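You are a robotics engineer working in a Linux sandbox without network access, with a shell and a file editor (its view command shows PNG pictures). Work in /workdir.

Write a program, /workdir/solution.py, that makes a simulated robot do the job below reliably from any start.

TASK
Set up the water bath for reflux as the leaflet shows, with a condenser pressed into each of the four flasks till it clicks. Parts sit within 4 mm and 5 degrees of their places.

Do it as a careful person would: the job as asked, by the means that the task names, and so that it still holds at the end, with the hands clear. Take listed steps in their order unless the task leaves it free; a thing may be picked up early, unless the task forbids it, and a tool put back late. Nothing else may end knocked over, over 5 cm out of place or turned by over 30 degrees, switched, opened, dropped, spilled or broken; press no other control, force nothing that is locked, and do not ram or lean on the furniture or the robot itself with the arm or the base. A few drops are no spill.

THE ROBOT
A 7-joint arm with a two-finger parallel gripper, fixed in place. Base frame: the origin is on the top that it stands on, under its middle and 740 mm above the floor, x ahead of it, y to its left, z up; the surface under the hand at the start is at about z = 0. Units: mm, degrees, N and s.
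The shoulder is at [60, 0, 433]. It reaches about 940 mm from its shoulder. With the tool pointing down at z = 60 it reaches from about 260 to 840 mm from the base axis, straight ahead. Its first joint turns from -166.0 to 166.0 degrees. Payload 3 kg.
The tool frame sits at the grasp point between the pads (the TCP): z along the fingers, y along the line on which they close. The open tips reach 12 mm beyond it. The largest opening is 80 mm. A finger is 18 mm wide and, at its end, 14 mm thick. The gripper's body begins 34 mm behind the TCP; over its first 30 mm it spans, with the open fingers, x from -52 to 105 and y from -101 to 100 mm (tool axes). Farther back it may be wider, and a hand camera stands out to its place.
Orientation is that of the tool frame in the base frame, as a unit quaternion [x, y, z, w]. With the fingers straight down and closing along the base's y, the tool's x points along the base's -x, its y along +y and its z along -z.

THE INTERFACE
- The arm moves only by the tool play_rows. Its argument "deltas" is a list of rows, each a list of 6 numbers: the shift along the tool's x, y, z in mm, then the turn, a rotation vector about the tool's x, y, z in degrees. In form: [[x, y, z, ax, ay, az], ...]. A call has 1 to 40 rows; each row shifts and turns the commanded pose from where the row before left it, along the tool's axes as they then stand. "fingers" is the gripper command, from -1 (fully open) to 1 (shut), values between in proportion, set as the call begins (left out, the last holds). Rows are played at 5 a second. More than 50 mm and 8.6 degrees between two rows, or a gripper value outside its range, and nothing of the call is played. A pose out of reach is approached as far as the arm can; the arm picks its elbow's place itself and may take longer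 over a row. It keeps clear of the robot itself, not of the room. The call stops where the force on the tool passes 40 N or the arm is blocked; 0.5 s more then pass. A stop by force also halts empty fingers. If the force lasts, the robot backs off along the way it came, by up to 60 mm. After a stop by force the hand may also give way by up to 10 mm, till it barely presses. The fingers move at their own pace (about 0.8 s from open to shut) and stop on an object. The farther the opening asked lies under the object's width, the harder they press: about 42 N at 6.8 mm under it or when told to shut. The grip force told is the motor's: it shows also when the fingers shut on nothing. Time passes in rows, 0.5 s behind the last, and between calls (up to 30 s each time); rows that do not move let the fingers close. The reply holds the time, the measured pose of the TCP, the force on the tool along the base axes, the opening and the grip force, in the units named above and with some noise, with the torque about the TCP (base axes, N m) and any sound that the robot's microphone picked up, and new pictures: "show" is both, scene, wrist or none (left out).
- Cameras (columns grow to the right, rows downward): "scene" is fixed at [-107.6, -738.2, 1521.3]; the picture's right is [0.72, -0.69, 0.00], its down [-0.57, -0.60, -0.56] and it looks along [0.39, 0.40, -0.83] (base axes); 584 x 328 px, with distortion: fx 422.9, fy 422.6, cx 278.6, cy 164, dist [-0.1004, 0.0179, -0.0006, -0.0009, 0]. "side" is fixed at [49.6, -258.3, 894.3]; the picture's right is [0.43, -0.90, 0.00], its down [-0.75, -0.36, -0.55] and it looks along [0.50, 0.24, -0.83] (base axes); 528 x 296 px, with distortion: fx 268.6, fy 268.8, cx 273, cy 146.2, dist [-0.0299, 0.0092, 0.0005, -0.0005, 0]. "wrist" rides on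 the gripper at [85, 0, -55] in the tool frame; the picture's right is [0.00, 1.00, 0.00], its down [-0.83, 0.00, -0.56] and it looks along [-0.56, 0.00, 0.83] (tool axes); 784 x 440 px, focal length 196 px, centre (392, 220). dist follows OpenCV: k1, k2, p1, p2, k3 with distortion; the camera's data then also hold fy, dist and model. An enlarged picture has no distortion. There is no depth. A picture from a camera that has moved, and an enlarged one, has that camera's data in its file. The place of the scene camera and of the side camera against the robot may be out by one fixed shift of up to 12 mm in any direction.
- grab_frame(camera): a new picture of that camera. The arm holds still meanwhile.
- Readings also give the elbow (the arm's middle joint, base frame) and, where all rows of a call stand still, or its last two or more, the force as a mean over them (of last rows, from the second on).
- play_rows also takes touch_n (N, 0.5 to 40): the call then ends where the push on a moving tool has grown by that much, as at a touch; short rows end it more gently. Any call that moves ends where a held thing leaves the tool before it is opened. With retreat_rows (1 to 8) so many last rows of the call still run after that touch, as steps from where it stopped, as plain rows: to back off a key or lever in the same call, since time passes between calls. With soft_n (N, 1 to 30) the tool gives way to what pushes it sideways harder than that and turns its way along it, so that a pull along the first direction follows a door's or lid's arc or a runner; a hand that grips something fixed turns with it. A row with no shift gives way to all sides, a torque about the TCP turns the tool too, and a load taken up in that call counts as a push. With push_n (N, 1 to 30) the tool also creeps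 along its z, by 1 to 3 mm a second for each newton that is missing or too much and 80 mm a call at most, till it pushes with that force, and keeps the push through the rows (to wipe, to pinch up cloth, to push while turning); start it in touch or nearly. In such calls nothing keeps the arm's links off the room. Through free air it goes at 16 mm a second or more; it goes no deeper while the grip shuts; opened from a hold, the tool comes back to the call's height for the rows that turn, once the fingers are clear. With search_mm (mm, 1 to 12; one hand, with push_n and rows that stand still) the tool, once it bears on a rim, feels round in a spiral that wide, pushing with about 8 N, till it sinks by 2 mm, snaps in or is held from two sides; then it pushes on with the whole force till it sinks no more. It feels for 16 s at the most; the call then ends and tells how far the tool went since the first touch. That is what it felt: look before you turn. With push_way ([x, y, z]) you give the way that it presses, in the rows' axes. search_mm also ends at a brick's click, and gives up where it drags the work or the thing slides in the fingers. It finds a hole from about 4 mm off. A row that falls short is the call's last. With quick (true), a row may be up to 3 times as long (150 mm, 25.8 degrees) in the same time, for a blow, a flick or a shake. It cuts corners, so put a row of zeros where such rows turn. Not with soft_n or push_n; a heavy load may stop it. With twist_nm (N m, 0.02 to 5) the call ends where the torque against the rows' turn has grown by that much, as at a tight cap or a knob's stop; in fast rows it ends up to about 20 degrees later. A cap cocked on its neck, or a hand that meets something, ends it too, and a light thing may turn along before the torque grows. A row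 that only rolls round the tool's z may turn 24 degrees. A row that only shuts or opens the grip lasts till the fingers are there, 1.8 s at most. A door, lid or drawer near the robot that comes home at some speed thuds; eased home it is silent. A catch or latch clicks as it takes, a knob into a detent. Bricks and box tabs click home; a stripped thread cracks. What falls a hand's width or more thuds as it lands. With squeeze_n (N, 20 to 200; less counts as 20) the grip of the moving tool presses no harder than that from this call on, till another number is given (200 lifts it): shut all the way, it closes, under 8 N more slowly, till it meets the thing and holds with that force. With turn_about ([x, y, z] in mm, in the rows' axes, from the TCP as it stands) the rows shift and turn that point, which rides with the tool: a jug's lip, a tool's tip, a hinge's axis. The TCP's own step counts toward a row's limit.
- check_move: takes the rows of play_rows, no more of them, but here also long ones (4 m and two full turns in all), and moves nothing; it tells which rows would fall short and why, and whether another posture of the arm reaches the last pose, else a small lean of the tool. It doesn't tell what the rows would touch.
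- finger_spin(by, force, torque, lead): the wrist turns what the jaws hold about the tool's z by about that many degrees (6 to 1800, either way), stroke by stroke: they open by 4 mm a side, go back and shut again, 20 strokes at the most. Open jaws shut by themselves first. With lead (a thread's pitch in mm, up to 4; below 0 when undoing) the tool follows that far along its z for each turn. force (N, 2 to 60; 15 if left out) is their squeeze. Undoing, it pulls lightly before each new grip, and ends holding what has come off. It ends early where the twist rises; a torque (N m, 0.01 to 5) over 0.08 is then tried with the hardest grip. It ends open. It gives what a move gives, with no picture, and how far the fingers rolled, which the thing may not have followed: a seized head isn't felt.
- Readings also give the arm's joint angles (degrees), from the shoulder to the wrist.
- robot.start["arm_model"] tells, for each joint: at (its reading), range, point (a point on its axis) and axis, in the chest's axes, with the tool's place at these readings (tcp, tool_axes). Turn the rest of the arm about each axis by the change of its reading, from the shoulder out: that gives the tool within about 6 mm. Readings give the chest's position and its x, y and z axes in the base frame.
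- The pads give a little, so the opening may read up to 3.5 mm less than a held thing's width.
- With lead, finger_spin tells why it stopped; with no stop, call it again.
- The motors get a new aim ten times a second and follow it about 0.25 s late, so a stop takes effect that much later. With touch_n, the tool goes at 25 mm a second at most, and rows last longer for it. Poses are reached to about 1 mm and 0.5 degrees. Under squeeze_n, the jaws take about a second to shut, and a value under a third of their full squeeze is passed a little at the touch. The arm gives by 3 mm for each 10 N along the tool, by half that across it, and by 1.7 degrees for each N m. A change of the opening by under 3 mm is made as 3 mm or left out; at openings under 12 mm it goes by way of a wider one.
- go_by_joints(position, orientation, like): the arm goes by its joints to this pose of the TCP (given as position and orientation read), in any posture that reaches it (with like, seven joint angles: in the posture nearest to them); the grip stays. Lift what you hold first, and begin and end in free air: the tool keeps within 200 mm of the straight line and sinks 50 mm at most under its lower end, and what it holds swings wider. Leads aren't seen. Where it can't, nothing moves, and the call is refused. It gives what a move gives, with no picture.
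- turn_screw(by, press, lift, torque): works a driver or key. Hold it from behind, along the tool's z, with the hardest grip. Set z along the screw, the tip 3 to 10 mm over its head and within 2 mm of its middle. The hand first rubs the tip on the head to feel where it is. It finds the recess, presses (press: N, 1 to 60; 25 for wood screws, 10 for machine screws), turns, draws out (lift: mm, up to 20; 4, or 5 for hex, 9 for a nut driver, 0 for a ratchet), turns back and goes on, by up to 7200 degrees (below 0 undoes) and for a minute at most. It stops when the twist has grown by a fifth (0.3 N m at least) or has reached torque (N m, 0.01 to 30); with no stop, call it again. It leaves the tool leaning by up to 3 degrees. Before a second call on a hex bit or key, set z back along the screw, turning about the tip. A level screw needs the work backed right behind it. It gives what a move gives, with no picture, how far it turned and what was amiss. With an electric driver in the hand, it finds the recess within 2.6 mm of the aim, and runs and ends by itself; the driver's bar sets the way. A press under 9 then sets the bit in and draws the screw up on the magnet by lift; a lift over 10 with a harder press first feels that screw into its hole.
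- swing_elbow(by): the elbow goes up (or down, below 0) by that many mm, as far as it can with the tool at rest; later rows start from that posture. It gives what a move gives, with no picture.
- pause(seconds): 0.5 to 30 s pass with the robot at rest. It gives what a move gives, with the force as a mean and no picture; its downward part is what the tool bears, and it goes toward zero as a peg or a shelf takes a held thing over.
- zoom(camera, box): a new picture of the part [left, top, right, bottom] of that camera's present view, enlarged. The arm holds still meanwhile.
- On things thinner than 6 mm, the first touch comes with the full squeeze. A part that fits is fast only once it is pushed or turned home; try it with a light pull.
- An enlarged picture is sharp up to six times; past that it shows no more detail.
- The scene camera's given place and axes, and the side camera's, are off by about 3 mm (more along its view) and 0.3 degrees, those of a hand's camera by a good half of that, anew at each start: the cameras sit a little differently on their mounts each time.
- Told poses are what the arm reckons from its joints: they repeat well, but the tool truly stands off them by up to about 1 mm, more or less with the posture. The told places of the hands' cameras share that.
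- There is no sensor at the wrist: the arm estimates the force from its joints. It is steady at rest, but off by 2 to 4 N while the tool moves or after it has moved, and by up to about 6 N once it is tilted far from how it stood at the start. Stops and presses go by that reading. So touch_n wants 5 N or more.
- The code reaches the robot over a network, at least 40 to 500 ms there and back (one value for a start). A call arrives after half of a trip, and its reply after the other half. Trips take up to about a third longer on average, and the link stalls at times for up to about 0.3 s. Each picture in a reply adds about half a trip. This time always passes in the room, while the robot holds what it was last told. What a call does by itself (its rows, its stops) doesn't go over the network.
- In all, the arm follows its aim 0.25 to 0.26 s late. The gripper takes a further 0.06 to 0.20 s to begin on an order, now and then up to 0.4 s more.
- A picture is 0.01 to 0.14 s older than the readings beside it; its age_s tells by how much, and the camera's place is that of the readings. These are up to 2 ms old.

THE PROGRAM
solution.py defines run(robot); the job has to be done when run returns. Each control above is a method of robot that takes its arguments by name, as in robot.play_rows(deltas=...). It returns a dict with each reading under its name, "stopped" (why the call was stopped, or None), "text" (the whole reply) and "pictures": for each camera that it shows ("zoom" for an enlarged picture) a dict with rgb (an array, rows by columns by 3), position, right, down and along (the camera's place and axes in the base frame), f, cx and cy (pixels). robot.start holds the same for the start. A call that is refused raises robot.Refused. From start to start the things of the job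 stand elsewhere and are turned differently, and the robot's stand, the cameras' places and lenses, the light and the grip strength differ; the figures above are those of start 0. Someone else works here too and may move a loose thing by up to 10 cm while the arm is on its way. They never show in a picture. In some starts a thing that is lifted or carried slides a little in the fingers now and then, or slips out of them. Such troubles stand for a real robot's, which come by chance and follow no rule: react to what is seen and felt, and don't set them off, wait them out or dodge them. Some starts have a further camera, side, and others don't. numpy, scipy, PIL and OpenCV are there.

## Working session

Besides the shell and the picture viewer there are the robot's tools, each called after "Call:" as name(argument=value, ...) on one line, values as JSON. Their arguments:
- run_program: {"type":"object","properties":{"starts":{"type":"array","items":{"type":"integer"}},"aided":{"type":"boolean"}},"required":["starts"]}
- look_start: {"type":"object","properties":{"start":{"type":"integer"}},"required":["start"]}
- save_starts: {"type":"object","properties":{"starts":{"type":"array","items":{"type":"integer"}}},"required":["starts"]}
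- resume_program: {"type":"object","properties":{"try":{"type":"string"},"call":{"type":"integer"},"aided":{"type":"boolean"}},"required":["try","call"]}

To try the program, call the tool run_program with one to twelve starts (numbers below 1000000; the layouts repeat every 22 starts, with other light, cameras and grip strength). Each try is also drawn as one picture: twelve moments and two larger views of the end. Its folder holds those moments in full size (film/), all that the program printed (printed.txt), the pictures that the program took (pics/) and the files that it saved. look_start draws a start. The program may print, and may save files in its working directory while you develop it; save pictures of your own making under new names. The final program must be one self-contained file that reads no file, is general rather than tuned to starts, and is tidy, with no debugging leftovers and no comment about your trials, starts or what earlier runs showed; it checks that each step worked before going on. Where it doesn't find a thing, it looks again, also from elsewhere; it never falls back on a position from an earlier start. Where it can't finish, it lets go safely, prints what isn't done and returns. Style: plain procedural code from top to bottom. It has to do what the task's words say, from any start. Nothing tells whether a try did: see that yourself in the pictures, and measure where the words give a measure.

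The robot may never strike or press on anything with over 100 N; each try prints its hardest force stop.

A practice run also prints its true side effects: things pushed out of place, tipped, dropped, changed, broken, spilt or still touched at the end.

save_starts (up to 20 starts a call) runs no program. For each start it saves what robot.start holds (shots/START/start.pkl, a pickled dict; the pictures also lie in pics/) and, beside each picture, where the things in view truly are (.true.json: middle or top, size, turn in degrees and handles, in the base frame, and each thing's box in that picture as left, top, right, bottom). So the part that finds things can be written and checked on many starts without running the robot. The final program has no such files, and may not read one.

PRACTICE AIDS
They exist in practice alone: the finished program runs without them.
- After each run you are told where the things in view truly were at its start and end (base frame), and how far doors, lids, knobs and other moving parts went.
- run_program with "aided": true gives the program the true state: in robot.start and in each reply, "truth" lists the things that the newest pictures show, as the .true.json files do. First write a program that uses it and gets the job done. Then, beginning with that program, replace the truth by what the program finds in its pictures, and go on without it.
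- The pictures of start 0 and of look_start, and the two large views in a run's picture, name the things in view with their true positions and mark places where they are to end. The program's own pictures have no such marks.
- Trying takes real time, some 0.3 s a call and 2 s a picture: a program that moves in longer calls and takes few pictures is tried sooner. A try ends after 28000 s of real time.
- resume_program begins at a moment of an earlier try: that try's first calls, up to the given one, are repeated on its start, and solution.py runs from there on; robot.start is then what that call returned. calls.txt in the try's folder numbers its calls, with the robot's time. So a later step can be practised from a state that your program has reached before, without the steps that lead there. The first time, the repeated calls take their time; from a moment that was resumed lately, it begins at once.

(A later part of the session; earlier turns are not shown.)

Call:
run_program(starts=[100,101,102,103,104,105,106,107,108,109,110,111])

```text
start 100: the program ran to its end; ended at 802 s after 464 calls; force stops 0; side effects: none; picture: runs/028_start100/film.png
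truly, at the start (base frame, mm): flask rack middle [238.0, 176.0, 36.0], turned -7.0 degrees; bath cover middle [250.0, -42.0, 18.0], turned 0.0 degrees; reflux flask middle [688.0, 17.0, 55.0], turned -168.0 degrees; cover ring middle [446.0, -104.0, 12.0], turned 175.0 degrees; reflux flask middle [793.0, 5.0, 55.0], turned -173.0 degrees; cover ring middle [569.0, -65.0, 12.0], turned 171.0 degrees; reflux flask middle [910.0, 3.0, 55.0], turned -175.0 degrees; cover ring middle [680.0, -104.0, 12.0], turned 177.0 degrees; reflux flask middle [916.0, -91.0, 55.0], turned -179.0 degrees; cover ring middle [782.0, -114.0, 12.0], turned -176.0 degrees; bath thermometer middle [889.0, 116.0, 101.0], turned 169.0 degrees; air condenser middle [687.0, 155.0, 124.0], turned 169.0 degrees; air condenser middle [737.0, 145.0, 124.0], turned 169.0 degrees; air condenser middle [786.0, 136.0, 124.0], turned 169.0 degrees; air condenser middle [835.0, 126.0, 124.0], turned 169.0 degrees
truly, at the end (base frame, mm): flask rack middle [511.0, 80.0, 62.0], turned 0.0 degrees; bath cover middle [511.0, 80.0, 117.0], turned 0.0 degrees; reflux flask middle [553.0, 123.0, 85.0], turned -156.0 degrees; cover ring middle [467.0, 124.0, 115.0], turned -153.0 degrees; reflux flask middle [553.0, 36.0, 85.0], turned -170.0 degrees; cover ring middle [555.0, 124.0, 115.0], turned -114.0 degrees; reflux flask middle [468.0, 125.0, 85.0], turned -20.0 degrees; cover ring middle [555.0, 36.0, 115.0], turned -169.0 degrees; reflux flask middle [467.0, 36.0, 85.0], turned -84.0 degrees; cover ring middle [467.0, 36.0, 115.0], turned -161.0 degrees; bath thermometer middle [512.0, 156.0, 148.0], turned -109.0 degrees; air condenser middle [553.0, 123.0, 202.0], turned 170.0 degrees; air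 condenser middle [553.0, 36.0, 202.0], turned 131.0 degrees; air condenser middle [468.0, 125.0, 202.0], turned 175.0 degrees; air condenser middle [467.0, 36.0, 202.0], turned 164.0 degrees

start 101: the program ran to its end; ended at 762 s after 459 calls; force stops 0; side effects: none; picture: runs/028_start101/film.png
truly, at the start (base frame, mm): flask rack middle [51.0, -821.0, 36.0], turned 86.0 degrees; bath cover middle [275.0, -796.0, 18.0], turned 96.0 degrees; reflux flask middle [236.0, -378.0, 55.0], turned -62.0 degrees; cover ring middle [341.0, -611.0, 12.0], turned -97.0 degrees; reflux flask middle [215.0, -262.0, 55.0], turned -101.0 degrees; cover ring middle [345.0, -492.0, 12.0], turned -72.0 degrees; reflux flask middle [220.0, -119.0, 55.0], turned -98.0 degrees; cover ring middle [355.0, -368.0, 12.0], turned -84.0 degrees; reflux flask middle [355.0, -126.0, 55.0], turned -69.0 degrees; cover ring middle [341.0, -242.0, 12.0], turned -81.0 degrees; bath thermometer middle [104.0, -184.0, 101.0], turned -113.0 degrees; air condenser middle [25.0, -373.0, 124.0], turned -113.0 degrees; air condenser middle [44.0, -327.0, 124.0], turned -113.0 degrees; air condenser middle [64.0, -281.0, 124.0], turned -113.0 degrees; air condenser middle [83.0, -235.0, 124.0], turned -113.0 degrees
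truly, at the end (base frame, mm): flask rack middle [170.0, -540.0, 62.0], turned 90.0 degrees; bath cover middle [170.0, -539.0, 117.0], turned 90.0 degrees; reflux flask middle [214.0, -583.0, 85.0], turned -118.0 degrees; cover ring middle [126.0, -495.0, 115.0], turned -69.0 degrees; reflux flask middle [213.0, -495.0, 85.0], turned -85.0 degrees; cover ring middle [214.0, -583.0, 115.0], turned -73.0 degrees; reflux flask middle [127.0, -496.0, 85.0], turned 113.0 degrees; cover ring middle [127.0, -583.0, 115.0], turned -120.0 degrees; reflux flask middle [127.0, -583.0, 85.0], turned -129.0 degrees; cover ring middle [214.0, -495.0, 115.0], turned -113.0 degrees; bath thermometer middle [95.0, -540.0, 148.0], turned -170.0 degrees; air condenser middle [214.0, -583.0, 202.0], turned -98.0 degrees; air condenser middle [127.0, -583.0, 202.0], turned -44.0 degrees; air condenser middle [213.0, -495.0, 202.0], turned -141.0 degrees; air condenser middle [127.0, -496.0, 202.0], turned -159.0 degrees; leaflet middle [-164.0, -526.0, 133.0], turned 91.0 degrees

start 102: the program ran to its end; ended at 760 s after 467 calls; force stops 0; side effects: none; picture: runs/028_start102/film.png
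truly, at the start (base frame, mm): flask rack middle [287.0, 86.0, 36.0], turned -14.0 degrees; bath cover middle [215.0, -160.0, 18.0], turned 2.0 degrees; reflux flask middle [676.0, -77.0, 55.0], turned -158.0 degrees; cover ring middle [407.0, -165.0, 12.0], turned -169.0 degrees; reflux flask middle [778.0, -98.0, 55.0], turned 173.0 degrees; cover ring middle [534.0, -186.0, 12.0], turned 176.0 degrees; reflux flask middle [916.0, -102.0, 55.0], turned 163.0 degrees; cover ring middle [654.0, -213.0, 12.0], turned 180.0 degrees; reflux flask middle [919.0, -209.0, 55.0], turned -173.0 degrees; cover ring middle [796.0, -208.0, 12.0], turned -161.0 degrees; bath thermometer middle [927.0, 66.0, 101.0], turned -171.0 degrees; air condenser middle [725.0, 34.0, 124.0], turned -171.0 degrees; air condenser middle [774.0, 42.0, 124.0], turned -171.0 degrees; air condenser middle [823.0, 50.0, 124.0], turned -171.0 degrees; air condenser middle [873.0, 58.0, 124.0], turned -171.0 degrees
truly, at the end (base frame, mm): flask rack middle [510.0, -21.0, 62.0], turned 0.0 degrees; bath cover middle [510.0, -19.0, 117.0], turned 0.0 degrees; reflux flask middle [553.0, -63.0, 85.0], turned -128.0 degrees; cover ring middle [466.0, -62.0, 115.0], turned -123.0 degrees; reflux flask middle [553.0, 24.0, 85.0], turned 169.0 degrees; cover ring middle [554.0, -62.0, 115.0], turned -170.0 degrees; reflux flask middle [467.0, -63.0, 85.0], turned -115.0 degrees; cover ring middle [554.0, 26.0, 115.0], turned -158.0 degrees; reflux flask middle [465.0, 24.0, 85.0], turned 113.0 degrees; cover ring middle [465.0, 26.0, 115.0], turned -142.0 degrees; bath thermometer middle [510.0, 58.0, 148.0], turned 24.0 degrees; air condenser middle [553.0, -63.0, 202.0], turned 179.0 degrees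; air condenser middle [553.0, 24.0, 202.0], turned 129.0 degrees; air condenser middle [467.0, -63.0, 202.0], turned 176.0 degrees; air condenser middle [465.0, 25.0, 202.0], turned 174.0 degrees; leaflet middle [492.0, 324.0, 133.0], turned -1.0 degrees

start 103: the program ran to its end; ended at 695 s after 391 calls; force stops 0; side effects: none; picture: runs/028_start103/film.png
truly, at the start (base frame, mm): flask rack middle [215.0, 238.0, 36.0], turned -4.0 degrees; bath cover middle [268.0, -2.0, 18.0], turned 6.0 degrees; reflux flask middle [669.0, 74.0, 55.0], turned -177.0 degrees; cover ring middle [461.0, -48.0, 12.0], turned 179.0 degrees; reflux flask middle [763.0, 62.0, 55.0], turned -175.0 degrees; cover ring middle [573.0, -32.0, 12.0], turned 174.0 degrees; reflux flask middle [894.0, 57.0, 55.0], turned 158.0 degrees; cover ring middle [680.0, -62.0, 12.0], turned 179.0 degrees; reflux flask middle [927.0, -53.0, 55.0], turned 161.0 degrees; cover ring middle [775.0, -59.0, 12.0], turned 179.0 degrees; bath thermometer middle [937.0, 182.0, 101.0], turned 167.0 degrees; air condenser middle [738.0, 230.0, 124.0], turned 167.0 degrees; air condenser middle [787.0, 218.0, 124.0], turned 167.0 degrees; air condenser middle [835.0, 207.0, 124.0], turned 167.0 degrees; air condenser middle [884.0, 195.0, 124.0], turned 167.0 degrees; leaflet middle [558.0, 441.0, 133.0], turned 3.0 degrees
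truly, at the end (base frame, mm): flask rack middle [510.0, 129.0, 62.0], turned 0.0 degrees; bath cover middle [268.0, -2.0, 18.0], turned 6.0 degrees; reflux flask middle [637.0, -27.0, 23.0], turned 154.0 degrees; cover ring middle [461.0, -48.0, 12.0], turned 179.0 degrees; reflux flask middle [553.0, 174.0, 85.0], turned -175.0 degrees; cover ring middle [573.0, -32.0, 12.0], turned 174.0 degrees; reflux flask middle [555.0, 86.0, 85.0], turned 28.0 degrees; cover ring middle [680.0, -64.0, 12.0], turned 180.0 degrees; reflux flask middle [466.0, 174.0, 85.0], turned -110.0 degrees; cover ring middle [775.0, -59.0, 12.0], turned 179.0 degrees; bath thermometer middle [937.0, 182.0, 101.0], turned 167.0 degrees; air condenser middle [738.0, 230.0, 124.0], turned 167.0 degrees; air condenser middle [787.0, 218.0, 124.0], turned 167.0 degrees; air condenser middle [835.0, 207.0, 124.0], turned 167.0 degrees; air condenser middle [884.0, 195.0, 124.0], turned 167.0 degrees
Stopped: a flask is not in place: none was found. Not in place: 1 x flask, 1 x cover, 4 x ring, 1 x thermometer, 4 x condenser

start 104: the program ran to its end; ended at 766 s after 464 calls; force stops 0; side effects: none; picture: runs/028_start104/film.png
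truly, at the start (base frame, mm): flask rack middle [252.0, 198.0, 36.0], turned 3.0 degrees; bath cover middle [238.0, -28.0, 18.0], turned -4.0 degrees; reflux flask middle [664.0, 55.0, 55.0], turned -179.0 degrees; cover ring middle [414.0, -90.0, 12.0], turned -174.0 degrees; reflux flask middle [792.0, 35.0, 55.0], turned 159.0 degrees; cover ring middle [567.0, -101.0, 12.0], turned 169.0 degrees; reflux flask middle [921.0, 6.0, 55.0], turned 157.0 degrees; cover ring middle [674.0, -102.0, 12.0], turned 171.0 degrees; reflux flask middle [915.0, -95.0, 55.0], turned 166.0 degrees; cover ring middle [788.0, -89.0, 12.0], turned -168.0 degrees; bath thermometer middle [862.0, 154.0, 101.0], turned 170.0 degrees; air condenser middle [660.0, 189.0, 124.0], turned 170.0 degrees; air condenser middle [709.0, 181.0, 124.0], turned 170.0 degrees; air condenser middle [758.0, 172.0, 124.0], turned 170.0 degrees; air condenser middle [808.0, 164.0, 124.0], turned 170.0 degrees; leaflet middle [413.0, 407.0, 133.0], turned -1.0 degrees
truly, at the end (base frame, mm): flask rack middle [510.0, 80.0, 62.0], turned 0.0 degrees; bath cover middle [510.0, 79.0, 117.0], turned 0.0 degrees; reflux flask middle [553.0, 123.0, 85.0], turned -125.0 degrees; cover ring middle [466.0, 124.0, 115.0], turned -142.0 degrees; reflux flask middle [554.0, 37.0, 85.0], turned 175.0 degrees; cover ring middle [554.0, 124.0, 115.0], turned -165.0 degrees; reflux flask middle [465.0, 36.0, 85.0], turned -120.0 degrees; cover ring middle [554.0, 36.0, 115.0], turned -175.0 degrees; reflux flask middle [466.0, 123.0, 85.0], turned -111.0 degrees; cover ring middle [467.0, 36.0, 115.0], turned -155.0 degrees; bath thermometer middle [509.0, 155.0, 148.0], turned 177.0 degrees; air condenser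 middle [553.0, 123.0, 202.0], turned 167.0 degrees; air condenser middle [554.0, 37.0, 202.0], turned 143.0 degrees; air condenser middle [466.0, 123.0, 202.0], turned 172.0 degrees; air condenser middle [465.0, 36.0, 202.0], turned 162.0 degrees

start 105: the program ran to its end; ended at 594 s after 307 calls; force stops 0; side effects: none; picture: runs/028_start105/film.png
truly, at the start (base frame, mm): flask rack middle [426.0, -741.0, 36.0], turned 135.0 degrees; bath cover middle [563.0, -546.0, 18.0], turned 134.0 degrees; reflux flask middle [204.0, -328.0, 55.0], turned -25.0 degrees; cover ring middle [438.0, -398.0, 12.0], turned -45.0 degrees; reflux flask middle [97.0, -306.0, 55.0], turned -41.0 degrees; cover ring middle [372.0, -308.0, 12.0], turned -54.0 degrees; reflux flask middle [55.0, -226.0, 55.0], turned -48.0 degrees; cover ring middle [292.0, -236.0, 12.0], turned -49.0 degrees; reflux flask middle [223.0, -175.0, 55.0], turned -21.0 degrees; cover ring middle [190.0, -241.0, 12.0], turned -81.0 degrees; bath thermometer middle [-67.0, -292.0, 101.0], turned -55.0 degrees; air condenser middle [50.0, -460.0, 124.0], turned -55.0 degrees; air condenser middle [22.0, -419.0, 124.0], turned -55.0 degrees; air condenser middle [-7.0, -378.0, 124.0], turned -55.0 degrees; air condenser middle [-35.0, -337.0, 124.0], turned -55.0 degrees; condenser holder middle [-10.0, -374.0, 31.0], turned 125.0 degrees
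truly, at the end (base frame, mm): flask rack middle [290.0, -474.0, 62.0], turned 135.0 degrees; bath cover middle [563.0, -546.0, 18.0], turned 134.0 degrees; reflux flask middle [290.0, -536.0, 85.0], turned -71.0 degrees; cover ring middle [438.0, -398.0, 12.0], turned -45.0 degrees; reflux flask middle [352.0, -474.0, 85.0], turned -31.0 degrees; cover ring middle [372.0, -308.0, 12.0], turned -54.0 degrees; reflux flask middle [152.0, -381.0, 24.0], turned -67.0 degrees; cover ring middle [292.0, -236.0, 12.0], turned -49.0 degrees; reflux flask middle [228.0, -472.0, 85.0], turned -56.0 degrees; cover ring middle [194.0, -240.0, 12.0], turned -79.0 degrees; bath thermometer middle [-67.0, -292.0, 101.0], turned -55.0 degrees; air condenser middle [50.0, -460.0, 124.0], turned -55.0 degrees; air condenser middle [22.0, -419.0, 124.0], turned -55.0 degrees; air condenser middle [-7.0, -378.0, 124.0], turned -55.0 degrees; air condenser middle [-35.0, -337.0, 124.0], turned -55.0 degrees
Stopped: a flask is not in place: none was found. Not in place: 1 x flask, 1 x cover, 4 x ring, 1 x thermometer, 4 x condenser

start 106: the program ran to its end; ended at 789 s after 503 calls; force stops 0; side effects: none; picture: runs/028_start106/film.png
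truly, at the start (base frame, mm): flask rack middle [70.0, 306.0, 36.0], turned 44.0 degrees; bath cover middle [242.0, 153.0, 18.0], turned 44.0 degrees; reflux flask middle [453.0, 494.0, 55.0], turned -135.0 degrees; cover ring middle [407.0, 252.0, 12.0], turned -135.0 degrees; reflux flask middle [550.0, 557.0, 55.0], turned -141.0 degrees; cover ring middle [473.0, 332.0, 12.0], turned -126.0 degrees; reflux flask middle [628.0, 648.0, 55.0], turned -120.0 degrees; cover ring middle [545.0, 420.0, 12.0], turned -136.0 degrees; reflux flask middle [709.0, 600.0, 55.0], turned -137.0 degrees; cover ring middle [643.0, 506.0, 12.0], turned -120.0 degrees; bath thermometer middle [539.0, 716.0, 101.0], turned -145.0 degrees; air condenser middle [372.0, 598.0, 124.0], turned -145.0 degrees; air condenser middle [412.0, 627.0, 124.0], turned -145.0 degrees; air condenser middle [453.0, 655.0, 124.0], turned -145.0 degrees; air condenser middle [494.0, 684.0, 124.0], turned -145.0 degrees; condenser holder middle [457.0, 658.0, 31.0], turned 35.0 degrees
truly, at the end (base frame, mm): flask rack middle [304.0, 419.0, 62.0], turned 45.0 degrees; bath cover middle [304.0, 419.0, 117.0], turned 45.0 degrees; reflux flask middle [303.0, 480.0, 85.0], turned -93.0 degrees; cover ring middle [366.0, 419.0, 115.0], turned -117.0 degrees; reflux flask middle [242.0, 418.0, 85.0], turned -149.0 degrees; cover ring middle [304.0, 481.0, 115.0], turned -102.0 degrees; reflux flask middle [365.0, 417.0, 85.0], turned -8.0 degrees; cover ring middle [241.0, 418.0, 115.0], turned -110.0 degrees; reflux flask middle [303.0, 355.0, 85.0], turned -45.0 degrees; cover ring middle [304.0, 356.0, 115.0], turned -110.0 degrees; bath thermometer middle [250.0, 473.0, 148.0], turned -66.0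 degrees; air condenser middle [303.0, 480.0, 202.0], turned -144.0 degrees; air condenser middle [365.0, 417.0, 202.0], turned 179.0 degrees; air condenser middle [242.0, 418.0, 202.0], turned -138.0 degrees; air condenser middle [303.0, 355.0, 202.0], turned -147.0 degrees

start 107: the program ran to its end; ended at 929 s after 480 calls; force stops 0; side effects: none; picture: runs/028_start107/film.png
truly, at the start (base frame, mm): flask rack middle [248.0, 191.0, 36.0], turned 12.0 degrees; bath cover middle [264.0, -40.0, 18.0], turned 3.0 degrees; reflux flask middle [690.0, 25.0, 55.0], turned 157.0 degrees; cover ring middle [457.0, -94.0, 12.0], turned 167.0 degrees; reflux flask middle [792.0, 83.0, 55.0], turned 164.0 degrees; cover ring middle [561.0, -89.0, 12.0], turned 177.0 degrees; reflux flask middle [919.0, 23.0, 55.0], turned -179.0 degrees; cover ring middle [676.0, -116.0, 12.0], turned -173.0 degrees; reflux flask middle [822.0, -10.0, 55.0], turned -180.0 degrees; cover ring middle [780.0, -115.0, 12.0], turned -173.0 degrees; bath thermometer middle [870.0, 191.0, 101.0], turned 176.0 degrees; air condenser middle [666.0, 207.0, 124.0], turned 176.0 degrees; air condenser middle [715.0, 203.0, 124.0], turned 176.0 degrees; air condenser middle [765.0, 199.0, 124.0], turned 176.0 degrees; air condenser middle [815.0, 195.0, 124.0], turned 176.0 degrees; leaflet middle [506.0, 415.0, 133.0], turned 1.0 degrees
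truly, at the end (base frame, mm): flask rack middle [511.0, 79.0, 62.0], turned 0.0 degrees; bath cover middle [511.0, 80.0, 117.0], turned 0.0 degrees; reflux flask middle [553.0, 124.0, 85.0], turned -147.0 degrees; cover ring middle [467.0, 125.0, 115.0], turned -162.0 degrees; reflux flask middle [554.0, 37.0, 85.0], turned 178.0 degrees; cover ring middle [555.0, 125.0, 115.0], turned -159.0 degrees; reflux flask middle [466.0, 36.0, 85.0], turned -91.0 degrees; cover ring middle [554.0, 37.0, 115.0], turned -158.0 degrees; reflux flask middle [466.0, 124.0, 85.0], turned -162.0 degrees; cover ring middle [467.0, 37.0, 115.0], turned -161.0 degrees; bath thermometer middle [511.0, 156.0, 148.0], turned -108.0 degrees; air condenser middle [553.0, 124.0, 202.0], turned 171.0 degrees; air condenser middle [554.0, 37.0, 202.0], turned 136.0 degrees; air condenser middle [466.0, 124.0, 202.0], turned 176.0 degrees; air condenser middle [466.0, 36.0, 202.0], turned 166.0 degrees

start 108: the program ran to its end; ended at 879 s after 465 calls; force stops 0; side effects: none; picture: runs/028_start108/film.png
truly, at the start (base frame, mm): flask rack middle [272.0, -10.0, 36.0], turned 2.0 degrees; bath cover middle [193.0, -234.0, 18.0], turned 4.0 degrees; reflux flask middle [694.0, -172.0, 55.0], turned 151.0 degrees; cover ring middle [383.0, -287.0, 12.0], turned -156.0 degrees; reflux flask middle [791.0, -188.0, 55.0], turned -176.0 degrees; cover ring middle [555.0, -295.0, 12.0], turned -162.0 degrees; reflux flask middle [906.0, -168.0, 55.0], turned 156.0 degrees; cover ring middle [671.0, -278.0, 12.0], turned 172.0 degrees; reflux flask middle [879.0, -293.0, 55.0], turned 163.0 degrees; cover ring middle [776.0, -298.0, 12.0], turned 177.0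 degrees; bath thermometer middle [920.0, -13.0, 101.0], turned -177.0 degrees; air condenser middle [715.0, -23.0, 124.0], turned -177.0 degrees; air condenser middle [765.0, -20.0, 124.0], turned -177.0 degrees; air condenser middle [815.0, -18.0, 124.0], turned -177.0 degrees; air condenser middle [865.0, -15.0, 124.0], turned -177.0 degrees; leaflet middle [457.0, 211.0, 133.0], turned 1.0 degrees
truly, at the end (base frame, mm): flask rack middle [509.0, -120.0, 62.0], turned 0.0 degrees; bath cover middle [511.0, -122.0, 117.0], turned 0.0 degrees; reflux flask middle [552.0, -164.0, 85.0], turned -167.0 degrees; cover ring middle [554.0, -77.0, 115.0], turned -123.0 degrees; reflux flask middle [552.0, -76.0, 85.0], turned 175.0 degrees; cover ring middle [554.0, -165.0, 115.0], turned -149.0 degrees; reflux flask middle [466.0, -164.0, 85.0], turned -173.0 degrees; cover ring middle [466.0, -166.0, 115.0], turned 175.0 degrees; reflux flask middle [467.0, -77.0, 85.0], turned -127.0 degrees; cover ring middle [467.0, -77.0, 115.0], turned -171.0 degrees; bath thermometer middle [512.0, -46.0, 148.0], turned -46.0 degrees; air condenser middle [552.0, -164.0, 202.0], turned 167.0 degrees; air condenser middle [552.0, -76.0, 202.0], turned 131.0 degrees; air condenser middle [466.0, -164.0, 202.0], turned 162.0 degrees; air condenser middle [467.0, -77.0, 202.0], turned 174.0 degrees; leaflet middle [457.0, 211.0, 133.0], turned 1.0 degrees

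start 109: the program ran to its end; ended at 873 s after 492 calls; force stops 0; side effects: none; picture: runs/028_start109/film.png
truly, at the start (base frame, mm): flask rack middle [246.0, 183.0, 36.0], turned -4.0 degrees; bath cover middle [261.0, -61.0, 18.0], turned -2.0 degrees; reflux flask middle [697.0, 56.0, 55.0], turned 158.0 degrees; cover ring middle [440.0, -99.0, 12.0], turned -180.0 degrees; reflux flask middle [796.0, 82.0, 55.0], turned -173.0 degrees; cover ring middle [554.0, -85.0, 12.0], turned 177.0 degrees; reflux flask middle [914.0, 13.0, 55.0], turned 170.0 degrees; cover ring middle [662.0, -108.0, 12.0], turned 175.0 degrees; reflux flask middle [901.0, -85.0, 55.0], turned 155.0 degrees; cover ring middle [791.0, -105.0, 12.0], turned 167.0 degrees; bath thermometer middle [863.0, 198.0, 101.0], turned 169.0 degrees; air condenser middle [662.0, 238.0, 124.0], turned 169.0 degrees; air condenser middle [711.0, 228.0, 124.0], turned 169.0 degrees; air condenser middle [760.0, 219.0, 124.0], turned 169.0 degrees; air condenser middle [809.0, 209.0, 124.0], turned 169.0 degrees
truly, at the end (base frame, mm): flask rack middle [511.0, 79.0, 62.0], turned 1.0 degrees; bath cover middle [510.0, 80.0, 117.0], turned 0.0 degrees; reflux flask middle [552.0, 124.0, 85.0], turned -150.0 degrees; cover ring middle [465.0, 125.0, 115.0], turned -147.0 degrees; reflux flask middle [554.0, 36.0, 85.0], turned -160.0 degrees; cover ring middle [553.0, 125.0, 115.0], turned -158.0 degrees; reflux flask middle [465.0, 35.0, 85.0], turned -60.0 degrees; cover ring middle [554.0, 37.0, 115.0], turned -170.0 degrees; reflux flask middle [465.0, 124.0, 85.0], turned -56.0 degrees; cover ring middle [466.0, 35.0, 115.0], turned -179.0 degrees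; bath thermometer middle [510.0, 156.0, 148.0], turned 176.0 degrees; air condenser middle [552.0, 124.0, 202.0], turned 161.0 degrees; air condenser middle [554.0, 36.0, 202.0], turned 139.0 degrees; air condenser middle [465.0, 124.0, 202.0], turned 168.0 degrees; air condenser middle [465.0, 35.0, 202.0], turned 158.0 degrees

start 110: the program ran to its end; ended at 820 s after 457 calls; force stops 0; side effects: none; picture: runs/028_start110/film.png
truly, at the start (base frame, mm): flask rack middle [268.0, 175.0, 36.0], turned -2.0 degrees; bath cover middle [273.0, -43.0, 18.0], turned -2.0 degrees; reflux flask middle [705.0, 7.0, 55.0], turned -179.0 degrees; cover ring middle [451.0, -82.0, 12.0], turned 177.0 degrees; reflux flask middle [794.0, 8.0, 55.0], turned 169.0 degrees; cover ring middle [552.0, -105.0, 12.0], turned 172.0 degrees; reflux flask middle [920.0, 5.0, 55.0], turned 176.0 degrees; cover ring middle [671.0, -116.0, 12.0], turned -178.0 degrees; reflux flask middle [904.0, -84.0, 55.0], turned -173.0 degrees; cover ring middle [798.0, -98.0, 12.0], turned 171.0 degrees; bath thermometer middle [886.0, 111.0, 101.0], turned 157.0 degrees; air condenser middle [698.0, 191.0, 124.0], turned 157.0 degrees; air condenser middle [744.0, 171.0, 124.0], turned 157.0 degrees; air condenser middle [790.0, 152.0, 124.0], turned 157.0 degrees; air condenser middle [836.0, 132.0, 124.0], turned 157.0 degrees
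truly, at the end (base frame, mm): flask rack middle [509.0, 79.0, 62.0], turned 0.0 degrees; bath cover middle [511.0, 81.0, 117.0], turned 0.0 degrees; reflux flask middle [552.0, 124.0, 85.0], turned 149.0 degrees; cover ring middle [466.0, 125.0, 115.0], turned -154.0 degrees; reflux flask middle [553.0, 37.0, 85.0], turned 173.0 degrees; cover ring middle [554.0, 125.0, 115.0], turned -164.0 degrees; reflux flask middle [466.0, 37.0, 85.0], turned -119.0 degrees; cover ring middle [554.0, 37.0, 115.0], turned -163.0 degrees; reflux flask middle [466.0, 124.0, 85.0], turned -18.0 degrees; cover ring middle [466.0, 38.0, 115.0], turned -176.0 degrees; bath thermometer middle [511.0, 157.0, 148.0], turned -108.0 degrees; air condenser middle [552.0, 124.0, 202.0], turned 155.0 degrees; air condenser middle [553.0, 37.0, 202.0], turned 133.0 degrees; air condenser middle [466.0, 124.0, 202.0], turned 162.0 degrees; air condenser middle [466.0, 37.0, 202.0], turned 152.0 degrees

start 111: the program ran to its end; ended at 787 s after 475 calls; force stops 0; side effects: none; picture: runs/028_start111/film.png
truly, at the start (base frame, mm): flask rack middle [56.0, 318.0, 36.0], turned 51.0 degrees; bath cover middle [239.0, 156.0, 18.0], turned 47.0 degrees; reflux flask middle [456.0, 472.0, 55.0], turned -108.0 degrees; cover ring middle [404.0, 248.0, 12.0], turned -141.0 degrees; reflux flask middle [515.0, 586.0, 55.0], turned -99.0 degrees; cover ring middle [464.0, 327.0, 12.0], turned -135.0 degrees; reflux flask middle [615.0, 661.0, 55.0], turned -140.0 degrees; cover ring middle [570.0, 401.0, 12.0], turned -134.0 degrees; reflux flask middle [724.0, 564.0, 55.0], turned -145.0 degrees; cover ring middle [638.0, 483.0, 12.0], turned -144.0 degrees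; bath thermometer middle [466.0, 710.0, 101.0], turned -155.0 degrees; air condenser middle [280.0, 625.0, 124.0], turned -155.0 degrees; air condenser middle [325.0, 645.0, 124.0], turned -155.0 degrees; air condenser middle [371.0, 666.0, 124.0], turned -155.0 degrees; air condenser middle [416.0, 687.0, 124.0], turned -155.0 degrees
truly, at the end (base frame, mm): flask rack middle [305.0, 418.0, 62.0], turned 45.0 degrees; bath cover middle [305.0, 418.0, 117.0], turned 45.0 degrees; reflux flask middle [304.0, 479.0, 85.0], turned -50.0 degrees; cover ring middle [367.0, 418.0, 115.0], turned -123.0 degrees; reflux flask middle [365.0, 417.0, 85.0], turned -82.0 degrees; cover ring middle [304.0, 481.0, 115.0], turned -114.0 degrees; reflux flask middle [242.0, 418.0, 85.0], turned 16.0 degrees; cover ring middle [243.0, 418.0, 115.0], turned -112.0 degrees; reflux flask middle [304.0, 355.0, 85.0], turned -50.0 degrees; cover ring middle [305.0, 356.0, 115.0], turned -128.0 degrees; bath thermometer middle [251.0, 472.0, 148.0], turned -150.0 degrees; air condenser middle [304.0, 479.0, 202.0], turned -163.0 degrees; air condenser middle [365.0, 417.0, 202.0], turned -170.0 degrees; air condenser middle [242.0, 418.0, 202.0], turned -154.0 degrees; air condenser middle [304.0, 355.0, 202.0], turned -163.0 degrees
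```

```bash
cd /workdir; cat runs/028_start103/calls.txt | sed -n 30,260p | awk '{printf "%s:%s:%s ", $1,$2,$4}'; echo; ls runs/028_start103/pics | grep png | tr '\n' ' '
```

```text
30:51.6:pause 31:51.6:zoom 32:61.1:go_by_joints 33:61.2:check_move 34:63.6:play_rows 35:63.6:zoom 36:65.5:play_rows 37:67.7:play_rows 38:69.3:play_rows 39:70.3:play_rows 40:71.5:play_rows 41:72.8:play_rows 42:74.4:play_rows 43:74.5:zoom 44:81.2:play_rows 45:82.2:play_rows 46:82.3:zoom 47:87.5:play_rows 48:88.5:play_rows 49:96.5:play_rows 50:96.6:zoom 51:105.0:play_rows 52:106.8:play_rows 53:108.0:play_rows 54:109.5:play_rows 55:109.6:zoom 56:113.2:play_rows 57:115.0:go_by_joints 58:116.1:pause 59:116.2:zoom 60:120.2:go_by_joints 61:120.3:check_move 62:122.4:play_rows 63:122.5:zoom 64:124.1:play_rows 65:126.2:play_rows 66:127.9:play_rows 67:128.9:play_rows 68:130.1:play_rows 69:131.3:play_rows 70:132.7:play_rows 71:134.3:play_rows 72:136.1:play_rows 73:137.2:go_by_joints 74:138.3:pause 75:138.4:zoom 76:144.8:go_by_joints 77:144.9:check_move 78:147.1:play_rows 79:147.1:zoom 80:148.7:play_rows 81:150.9:play_rows 82:152.1:play_rows 83:153.0:play_rows 84:154.2:play_rows 85:156.0:play_rows 86:156.0:zoom 87:159.6:play_rows 88:159.7:zoom 89:160.6:zoom 90:163.3:play_rows 91:164.3:play_rows 92:165.8:play_rows 93:167.6:play_rows 94:168.7:play_rows 95:170.3:play_rows 96:170.4:zoom 97:173.2:play_rows 98:175.5:go_by_joints 99:176.6:pause 100:176.7:zoom 101:181.4:go_by_joints 102:182.5:pause 103:182.6:zoom 104:186.7:go_by_joints 105:187.7:pause 106:187.8:zoom 107:191.8:go_by_joints 108:192.8:pause 109:192.9:zoom 110:197.1:go_by_joints 111:198.2:pause 112:198.3:zoom 113:203.9:go_by_joints 114:205.0:pause 115:205.1:zoom 116:208.7:go_by_joints 117:209.7:pause 118:209.8:zoom 119:215.0:go_by_joints 120:216.0:pause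 121:216.1:zoom 122:222.1:go_by_joints 123:223.2:pause 124:223.3:zoom 125:228.7:go_by_joints 126:229.8:pause 127:229.8:zoom 128:236.2:go_by_joints 129:236.3:check_move 130:238.4:play_rows 131:238.5:zoom 132:240.1:play_rows 133:242.3:play_rows 134:243.4:play_rows 135:244.4:play_rows 136:245.6:play_rows 137:247.3:play_rows 138:247.4:zoom 139:252.6:play_rows 140:252.6:zoom 141:253.4:zoom 142:256.1:play_rows 143:257.1:play_rows 144:258.7:play_rows 145:260.2:play_rows 146:261.4:play_rows 147:262.9:play_rows 148:263.0:zoom 149:265.8:play_rows 150:269.7:go_by_joints 151:270.8:pause 152:270.8:zoom 153:275.4:go_by_joints 154:276.5:pause 155:276.6:zoom 156:280.3:go_by_joints 157:281.4:pause 158:281.5:zoom 159:285.5:go_by_joints 160:286.6:pause 161:286.7:zoom 162:290.7:go_by_joints 163:291.7:pause 164:291.8:zoom 165:297.4:go_by_joints 166:298.4:pause 167:298.5:zoom 168:302.4:go_by_joints 169:303.4:pause 170:303.5:zoom 171:308.6:go_by_joints 172:309.7:pause 173:309.8:zoom 174:315.9:go_by_joints 175:317.0:pause 176:317.1:zoom 177:322.8:go_by_joints 178:323.8:pause 179:323.9:zoom 180:329.4:go_by_joints 181:329.5:check_move 182:331.7:play_rows 183:331.8:zoom 184:333.3:play_rows 185:335.7:play_rows 186:336.9:play_rows 187:337.9:play_rows 188:339.0:play_rows 189:341.2:play_rows 190:341.3:zoom 191:346.8:play_rows 192:348.2:play_rows 193:348.2:zoom 194:349.1:zoom 195:351.9:play_rows 196:352.8:play_rows 197:354.4:play_rows 198:355.8:play_rows 199:357.1:play_rows 200:358.7:play_rows 201:358.7:zoom 202:362.1:play_rows 203:366.4:go_by_joints 204:367.5:pause 205:367.5:zoom 206:372.6:go_by_joints 207:373.6:pause 208:373.7:zoom 209:377.7:go_by_joints 210:378.7:pause 211:378.8:zoom 212:382.9:go_by_joints 213:383.9:pause 214:384.0:zoom 215:387.2:go_by_joints 216:388.3:pause 217:388.4:zoom 218:393.1:go_by_joints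 219:394.2:pause 220:394.3:zoom 221:398.2:go_by_joints 222:399.3:pause 223:399.4:zoom 224:404.6:go_by_joints 225:405.6:pause 226:405.7:zoom 227:411.5:go_by_joints 228:412.6:pause 229:412.7:zoom 230:416.5:go_by_joints 231:417.6:pause 232:417.6:zoom 233:422.5:go_by_joints 234:423.6:pause 235:423.6:zoom 236:428.0:go_by_joints 237:429.1:pause 238:429.1:zoom 239:433.6:go_by_joints 240:434.6:pause 241:434.7:zoom 242:437.5:go_by_joints 243:438.6:pause 244:438.6:zoom 245:442.9:go_by_joints 246:444.0:pause 247:444.1:zoom 248:447.7:go_by_joints 249:448.8:pause 250:448.9:zoom 251:453.2:go_by_joints 252:454.2:pause 253:454.3:zoom 254:459.9:go_by_joints 255:461.0:pause 256:461.1:zoom 257:464.3:go_by_joints 258:465.3:pause 259:465.4:zoom 260:470.3:go_by_joints 
000_scene.png 000_side.png 000_wrist.png 004_wrist.png 008_zoom.png 010_zoom.png 015_zoom.png 018_zoom.png 021_zoom.png 026_zoom.png 030_zoom.png 034_zoom.png 038_zoom.png 043_zoom.png 053_zoom.png 057_zoom.png 063_zoom.png 069_zoom.png 074_zoom.png 079_zoom.png 093_zoom.png 098_zoom.png 106_zoom.png 108_zoom.png 109_zoom.png 117_zoom.png 122_zoom.png 126_zoom.png 129_zoom.png 133_zoom.png 136_zoom.png 140_zoom.png 143_zoom.png 147_zoom.png 150_zoom.png 154_zoom.png 158_zoom.png 166_zoom.png 168_zoom.png 169_zoom.png 177_zoom.png 182_zoom.png 185_zoom.png 188_zoom.png 192_zoom.png 195_zoom.png 198_zoom.png 202_zoom.png 205_zoom.png 208_zoom.png 212_zoom.png 216_zoom.png 224_zoom.png 227_zoom.png 228_zoom.png 235_zoom.png 240_zoom.png 243_zoom.png 246_zoom.png 250_zoom.png 253_zoom.png 256_zoom.png 259_zoom.png 263_zoom.png 266_zoom.png 269_zoom.png 272_zoom.png 276_zoom.png 279_zoom.png 282_zoom.png 285_zoom.png 288_zoom.png 292_zoom.png 295_zoom.png 298_zoom.png 301_zoom.png 304_zoom.png 308_zoom.png 311_zoom.png 314_zoom.png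 317_zoom.png 320_zoom.png 324_zoom.png 327_zoom.png 330_zoom.png 333_zoom.png 336_zoom.png 339_zoom.png 343_zoom.png 346_zoom.png 349_zoom.png 352_zoom.png 355_zoom.png 359_zoom.png 362_zoom.png 365_zoom.png 368_zoom.png 371_zoom.png 374_zoom.png 378_zoom.png 381_zoom.png 384_zoom.png 387_zoom.png 390_zoom.png 393_zoom.png 396_zoom.png 400_zoom.png 403_zoom.png 406_zoom.png 409_zoom.png 412_zoom.png 415_zoom.png 418_zoom.png 422_zoom.png 425_zoom.png 428_zoom.png 431_zoom.png 434_zoom.png 437_zoom.png 
```

View /workdir/runs/028_start103/film.png

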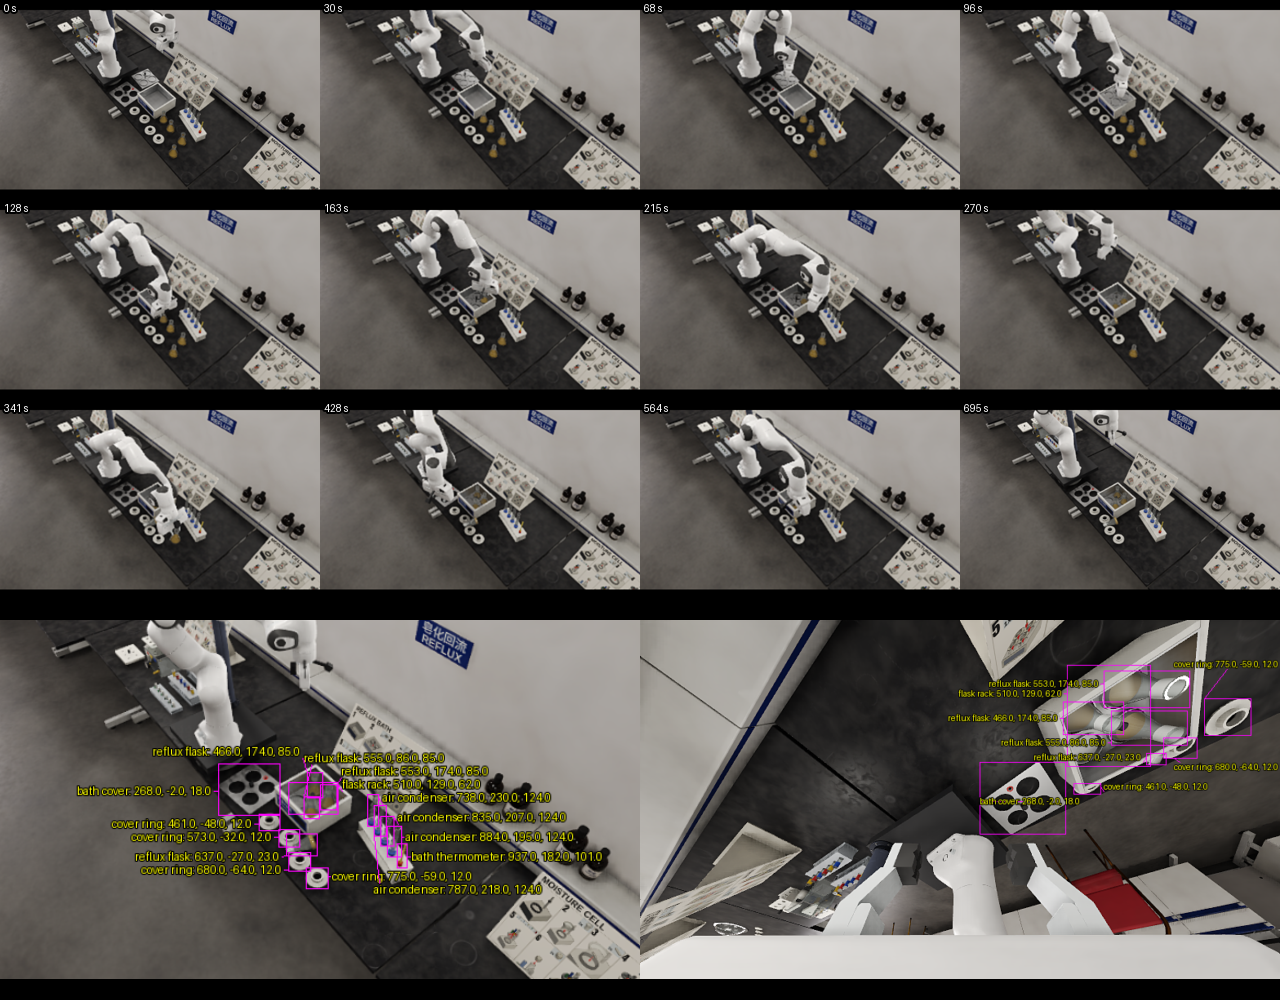

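```bash
cd /workdir; ls runs/028_start103 runs/028_start103/film; sed -n 60,76p runs/028_start103/calls.txt; echo; sed -n 28,200p runs/028_start105/calls.txt | awk '{printf "%s:%s:%s ", $1,$2,substr($4,1,4)}'
```

```text
runs/028_start103:
calls.txt
film
film.png
pics
printed.txt
solution.py

runs/028_start103/film:
00_0s.png
01_30s.png
02_68s.png
03_96s.png
04_128s.png
05_163s.png
06_215s.png
07_270s.png
08_341s.png
09_428s.png
10_564s.png
11_695s.png
60 120.2 s go_by_joints
61 120.3 s check_move
62 122.4 s play_rows
63 122.5 s zoom
64 124.1 s play_rows
65 126.2 s play_rows
66 127.9 s play_rows
67 128.9 s play_rows
68 130.1 s play_rows
69 131.3 s play_rows
70 132.7 s play_rows
71 134.3 s play_rows
72 136.1 s play_rows
73 137.2 s go_by_joints
74 138.3 s pause
75 138.4 s zoom
76 144.8 s go_by_joints

28:49.8:zoom 29:53.6:go_b 30:54.8:paus 31:54.9:zoom 32:59.1:go_b 33:60.3:paus 34:60.5:zoom 35:66.7:go_b 36:67.9:paus 37:68.1:zoom 38:75.4:go_b 39:75.6:chec 40:78.1:play 41:78.3:zoom 42:80.3:play 43:82.6:play 44:83.9:play 45:85.0:play 46:86.3:play 47:87.7:play 48:89.0:play 49:90.7:play 50:92.9:play 51:96.5:go_b 52:97.7:paus 53:97.9:zoom 54:105.2:go_b 55:105.4:chec 56:107.9:play 57:108.1:zoom 58:110.1:play 59:112.4:play 60:113.7:play 61:114.9:play 62:116.2:play 63:118.1:play 64:118.2:zoom 65:125.5:play 66:126.6:play 67:126.8:zoom 68:131.6:play 69:132.7:play 70:140.7:play 71:140.9:zoom 72:149.4:play 73:151.4:play 74:152.7:play 75:154.4:play 76:154.6:zoom 77:158.6:play 78:160.0:go_b 79:161.2:paus 80:161.3:zoom 81:168.5:go_b 82:168.7:chec 83:170.9:play 84:171.1:zoom 85:172.9:play 86:175.4:play 87:176.7:play 88:177.8:play 89:179.0:play 90:180.9:play 91:181.1:zoom 92:184.4:play 93:184.6:zoom 94:185.6:zoom 95:188.4:play 96:189.5:play 97:191.2:play 98:192.9:play 99:194.3:play 100:196.0:play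 101:196.2:zoom 102:199.2:play 103:204.0:go_b 104:205.2:paus 105:205.4:zoom 106:213.0:go_b 107:213.2:chec 108:215.5:play 109:215.7:zoom 110:217.5:play 111:219.9:play 112:221.2:play 113:222.3:play 114:223.6:play 115:225.5:play 116:225.7:zoom 117:229.9:play 118:230.1:zoom 119:231.2:zoom 120:234.1:play 121:235.1:play 122:236.8:play 123:238.6:play 124:240.0:play 125:241.7:play 126:241.9:zoom 127:244.9:play 128:250.8:go_b 129:252.0:paus 130:252.2:zoom 131:260.0:go_b 132:260.1:chec 133:262.4:play 134:262.6:zoom 135:264.3:play 136:266.8:play 137:268.1:play 138:269.1:play 139:270.2:play 140:271.5:play 141:273.4:play 142:273.6:zoom 143:277.8:play 144:278.0:zoom 145:279.0:zoom 146:281.9:play 147:283.0:play 148:284.7:play 149:286.2:play 150:287.6:play 151:289.2:play 152:289.4:zoom 153:292.5:play 154:294.9:go_b 155:296.1:paus 156:296.3:zoom 157:310.5:go_b 158:310.7:chec 159:313.0:play 160:313.2:zoom 161:314.8:play 162:317.3:play 163:318.6:play 164:319.7:play 165:321.0:play 166:322.6:play 167:324.0:play 168:325.7:play 169:327.7:play 170:329.5:go_b 171:330.7:paus 172:330.9:zoom 173:336.1:go_b 174:337.2:paus 175:337.4:zoom 176:342.4:go_b 177:343.6:paus 178:343.8:zoom 179:348.3:go_b 180:349.4:paus 181:349.6:zoom 182:354.4:go_b 183:355.5:paus 184:355.7:zoom 185:359.6:go_b 186:360.8:paus 187:361.0:zoom 188:365.5:go_b 189:366.7:paus 190:366.9:zoom 191:370.4:go_b 192:371.6:paus 193:371.8:zoom 194:377.5:go_b 195:378.7:paus 196:378.9:zoom 197:384.0:go_b 198:385.2:paus 199:385.4:zoom 200:389.1:go_b 
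```

```bash
cd /workdir; grep -l -i "left the\|leaves the\|slipped\|no longer" runs/0*/log.txt | tr '\n' ' '; echo; grep -h -i "stop:" runs/0{14,15,16,17,18,19,20,21,22,23,24,25}*/log.txt | sed 's/ *stop: [0-9]* //' | cut -c1-140 | sort | uniq -c | sort -rn | head -20
```

```text
runs/015_start35/log.txt runs/016_start46/log.txt runs/016_start48/log.txt runs/019_start48/log.txt runs/019_start60/log.txt runs/023_start68/log.txt runs/023_start72/log.txt runs/023_start75/log.txt runs/025_start69/log.txt 
      3 play_rows stopped in row 4: the held thing left the tool; the commanded pose is now the measured one
      3 play_rows stopped in row 3: the held thing left the tool; the commanded pose is now the measured one
      2 play_rows stopped in row 14: the held thing left the tool; the commanded pose is now the measured one
      1 play_rows stopped in row 8: the held thing left the tool; the commanded pose is now the measured one
      1 play_rows stopped in row 7: the held thing left the tool; the commanded pose is now the measured one
      1 play_rows stopped in row 3: the force on the tool passed its limit at 44 N (the readings are from after the stop); the commanded pose is now
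      1 play_rows stopped in row 2: the held thing left the tool; the commanded pose is now the measured one
      1 play_rows stopped in row 1: the force on the tool passed its limit at 40 N (the readings are from after the stop); the commanded pose is now
      1 play_rows stopped in row 11: the held thing left the tool; the commanded pose is now the measured one
      1 play_rows stopped in row 10: the held thing left the tool; the commanded pose is now the measured onegrep: runs/017*/log.txt: No such file or directory
grep: runs/018*/log.txt: No such file or directory
grep: runs/020*/log.txt: No such file or directory
grep: runs/021*/log.txt: No such file or directory
grep: runs/022*/log.txt: No such file or directory
```

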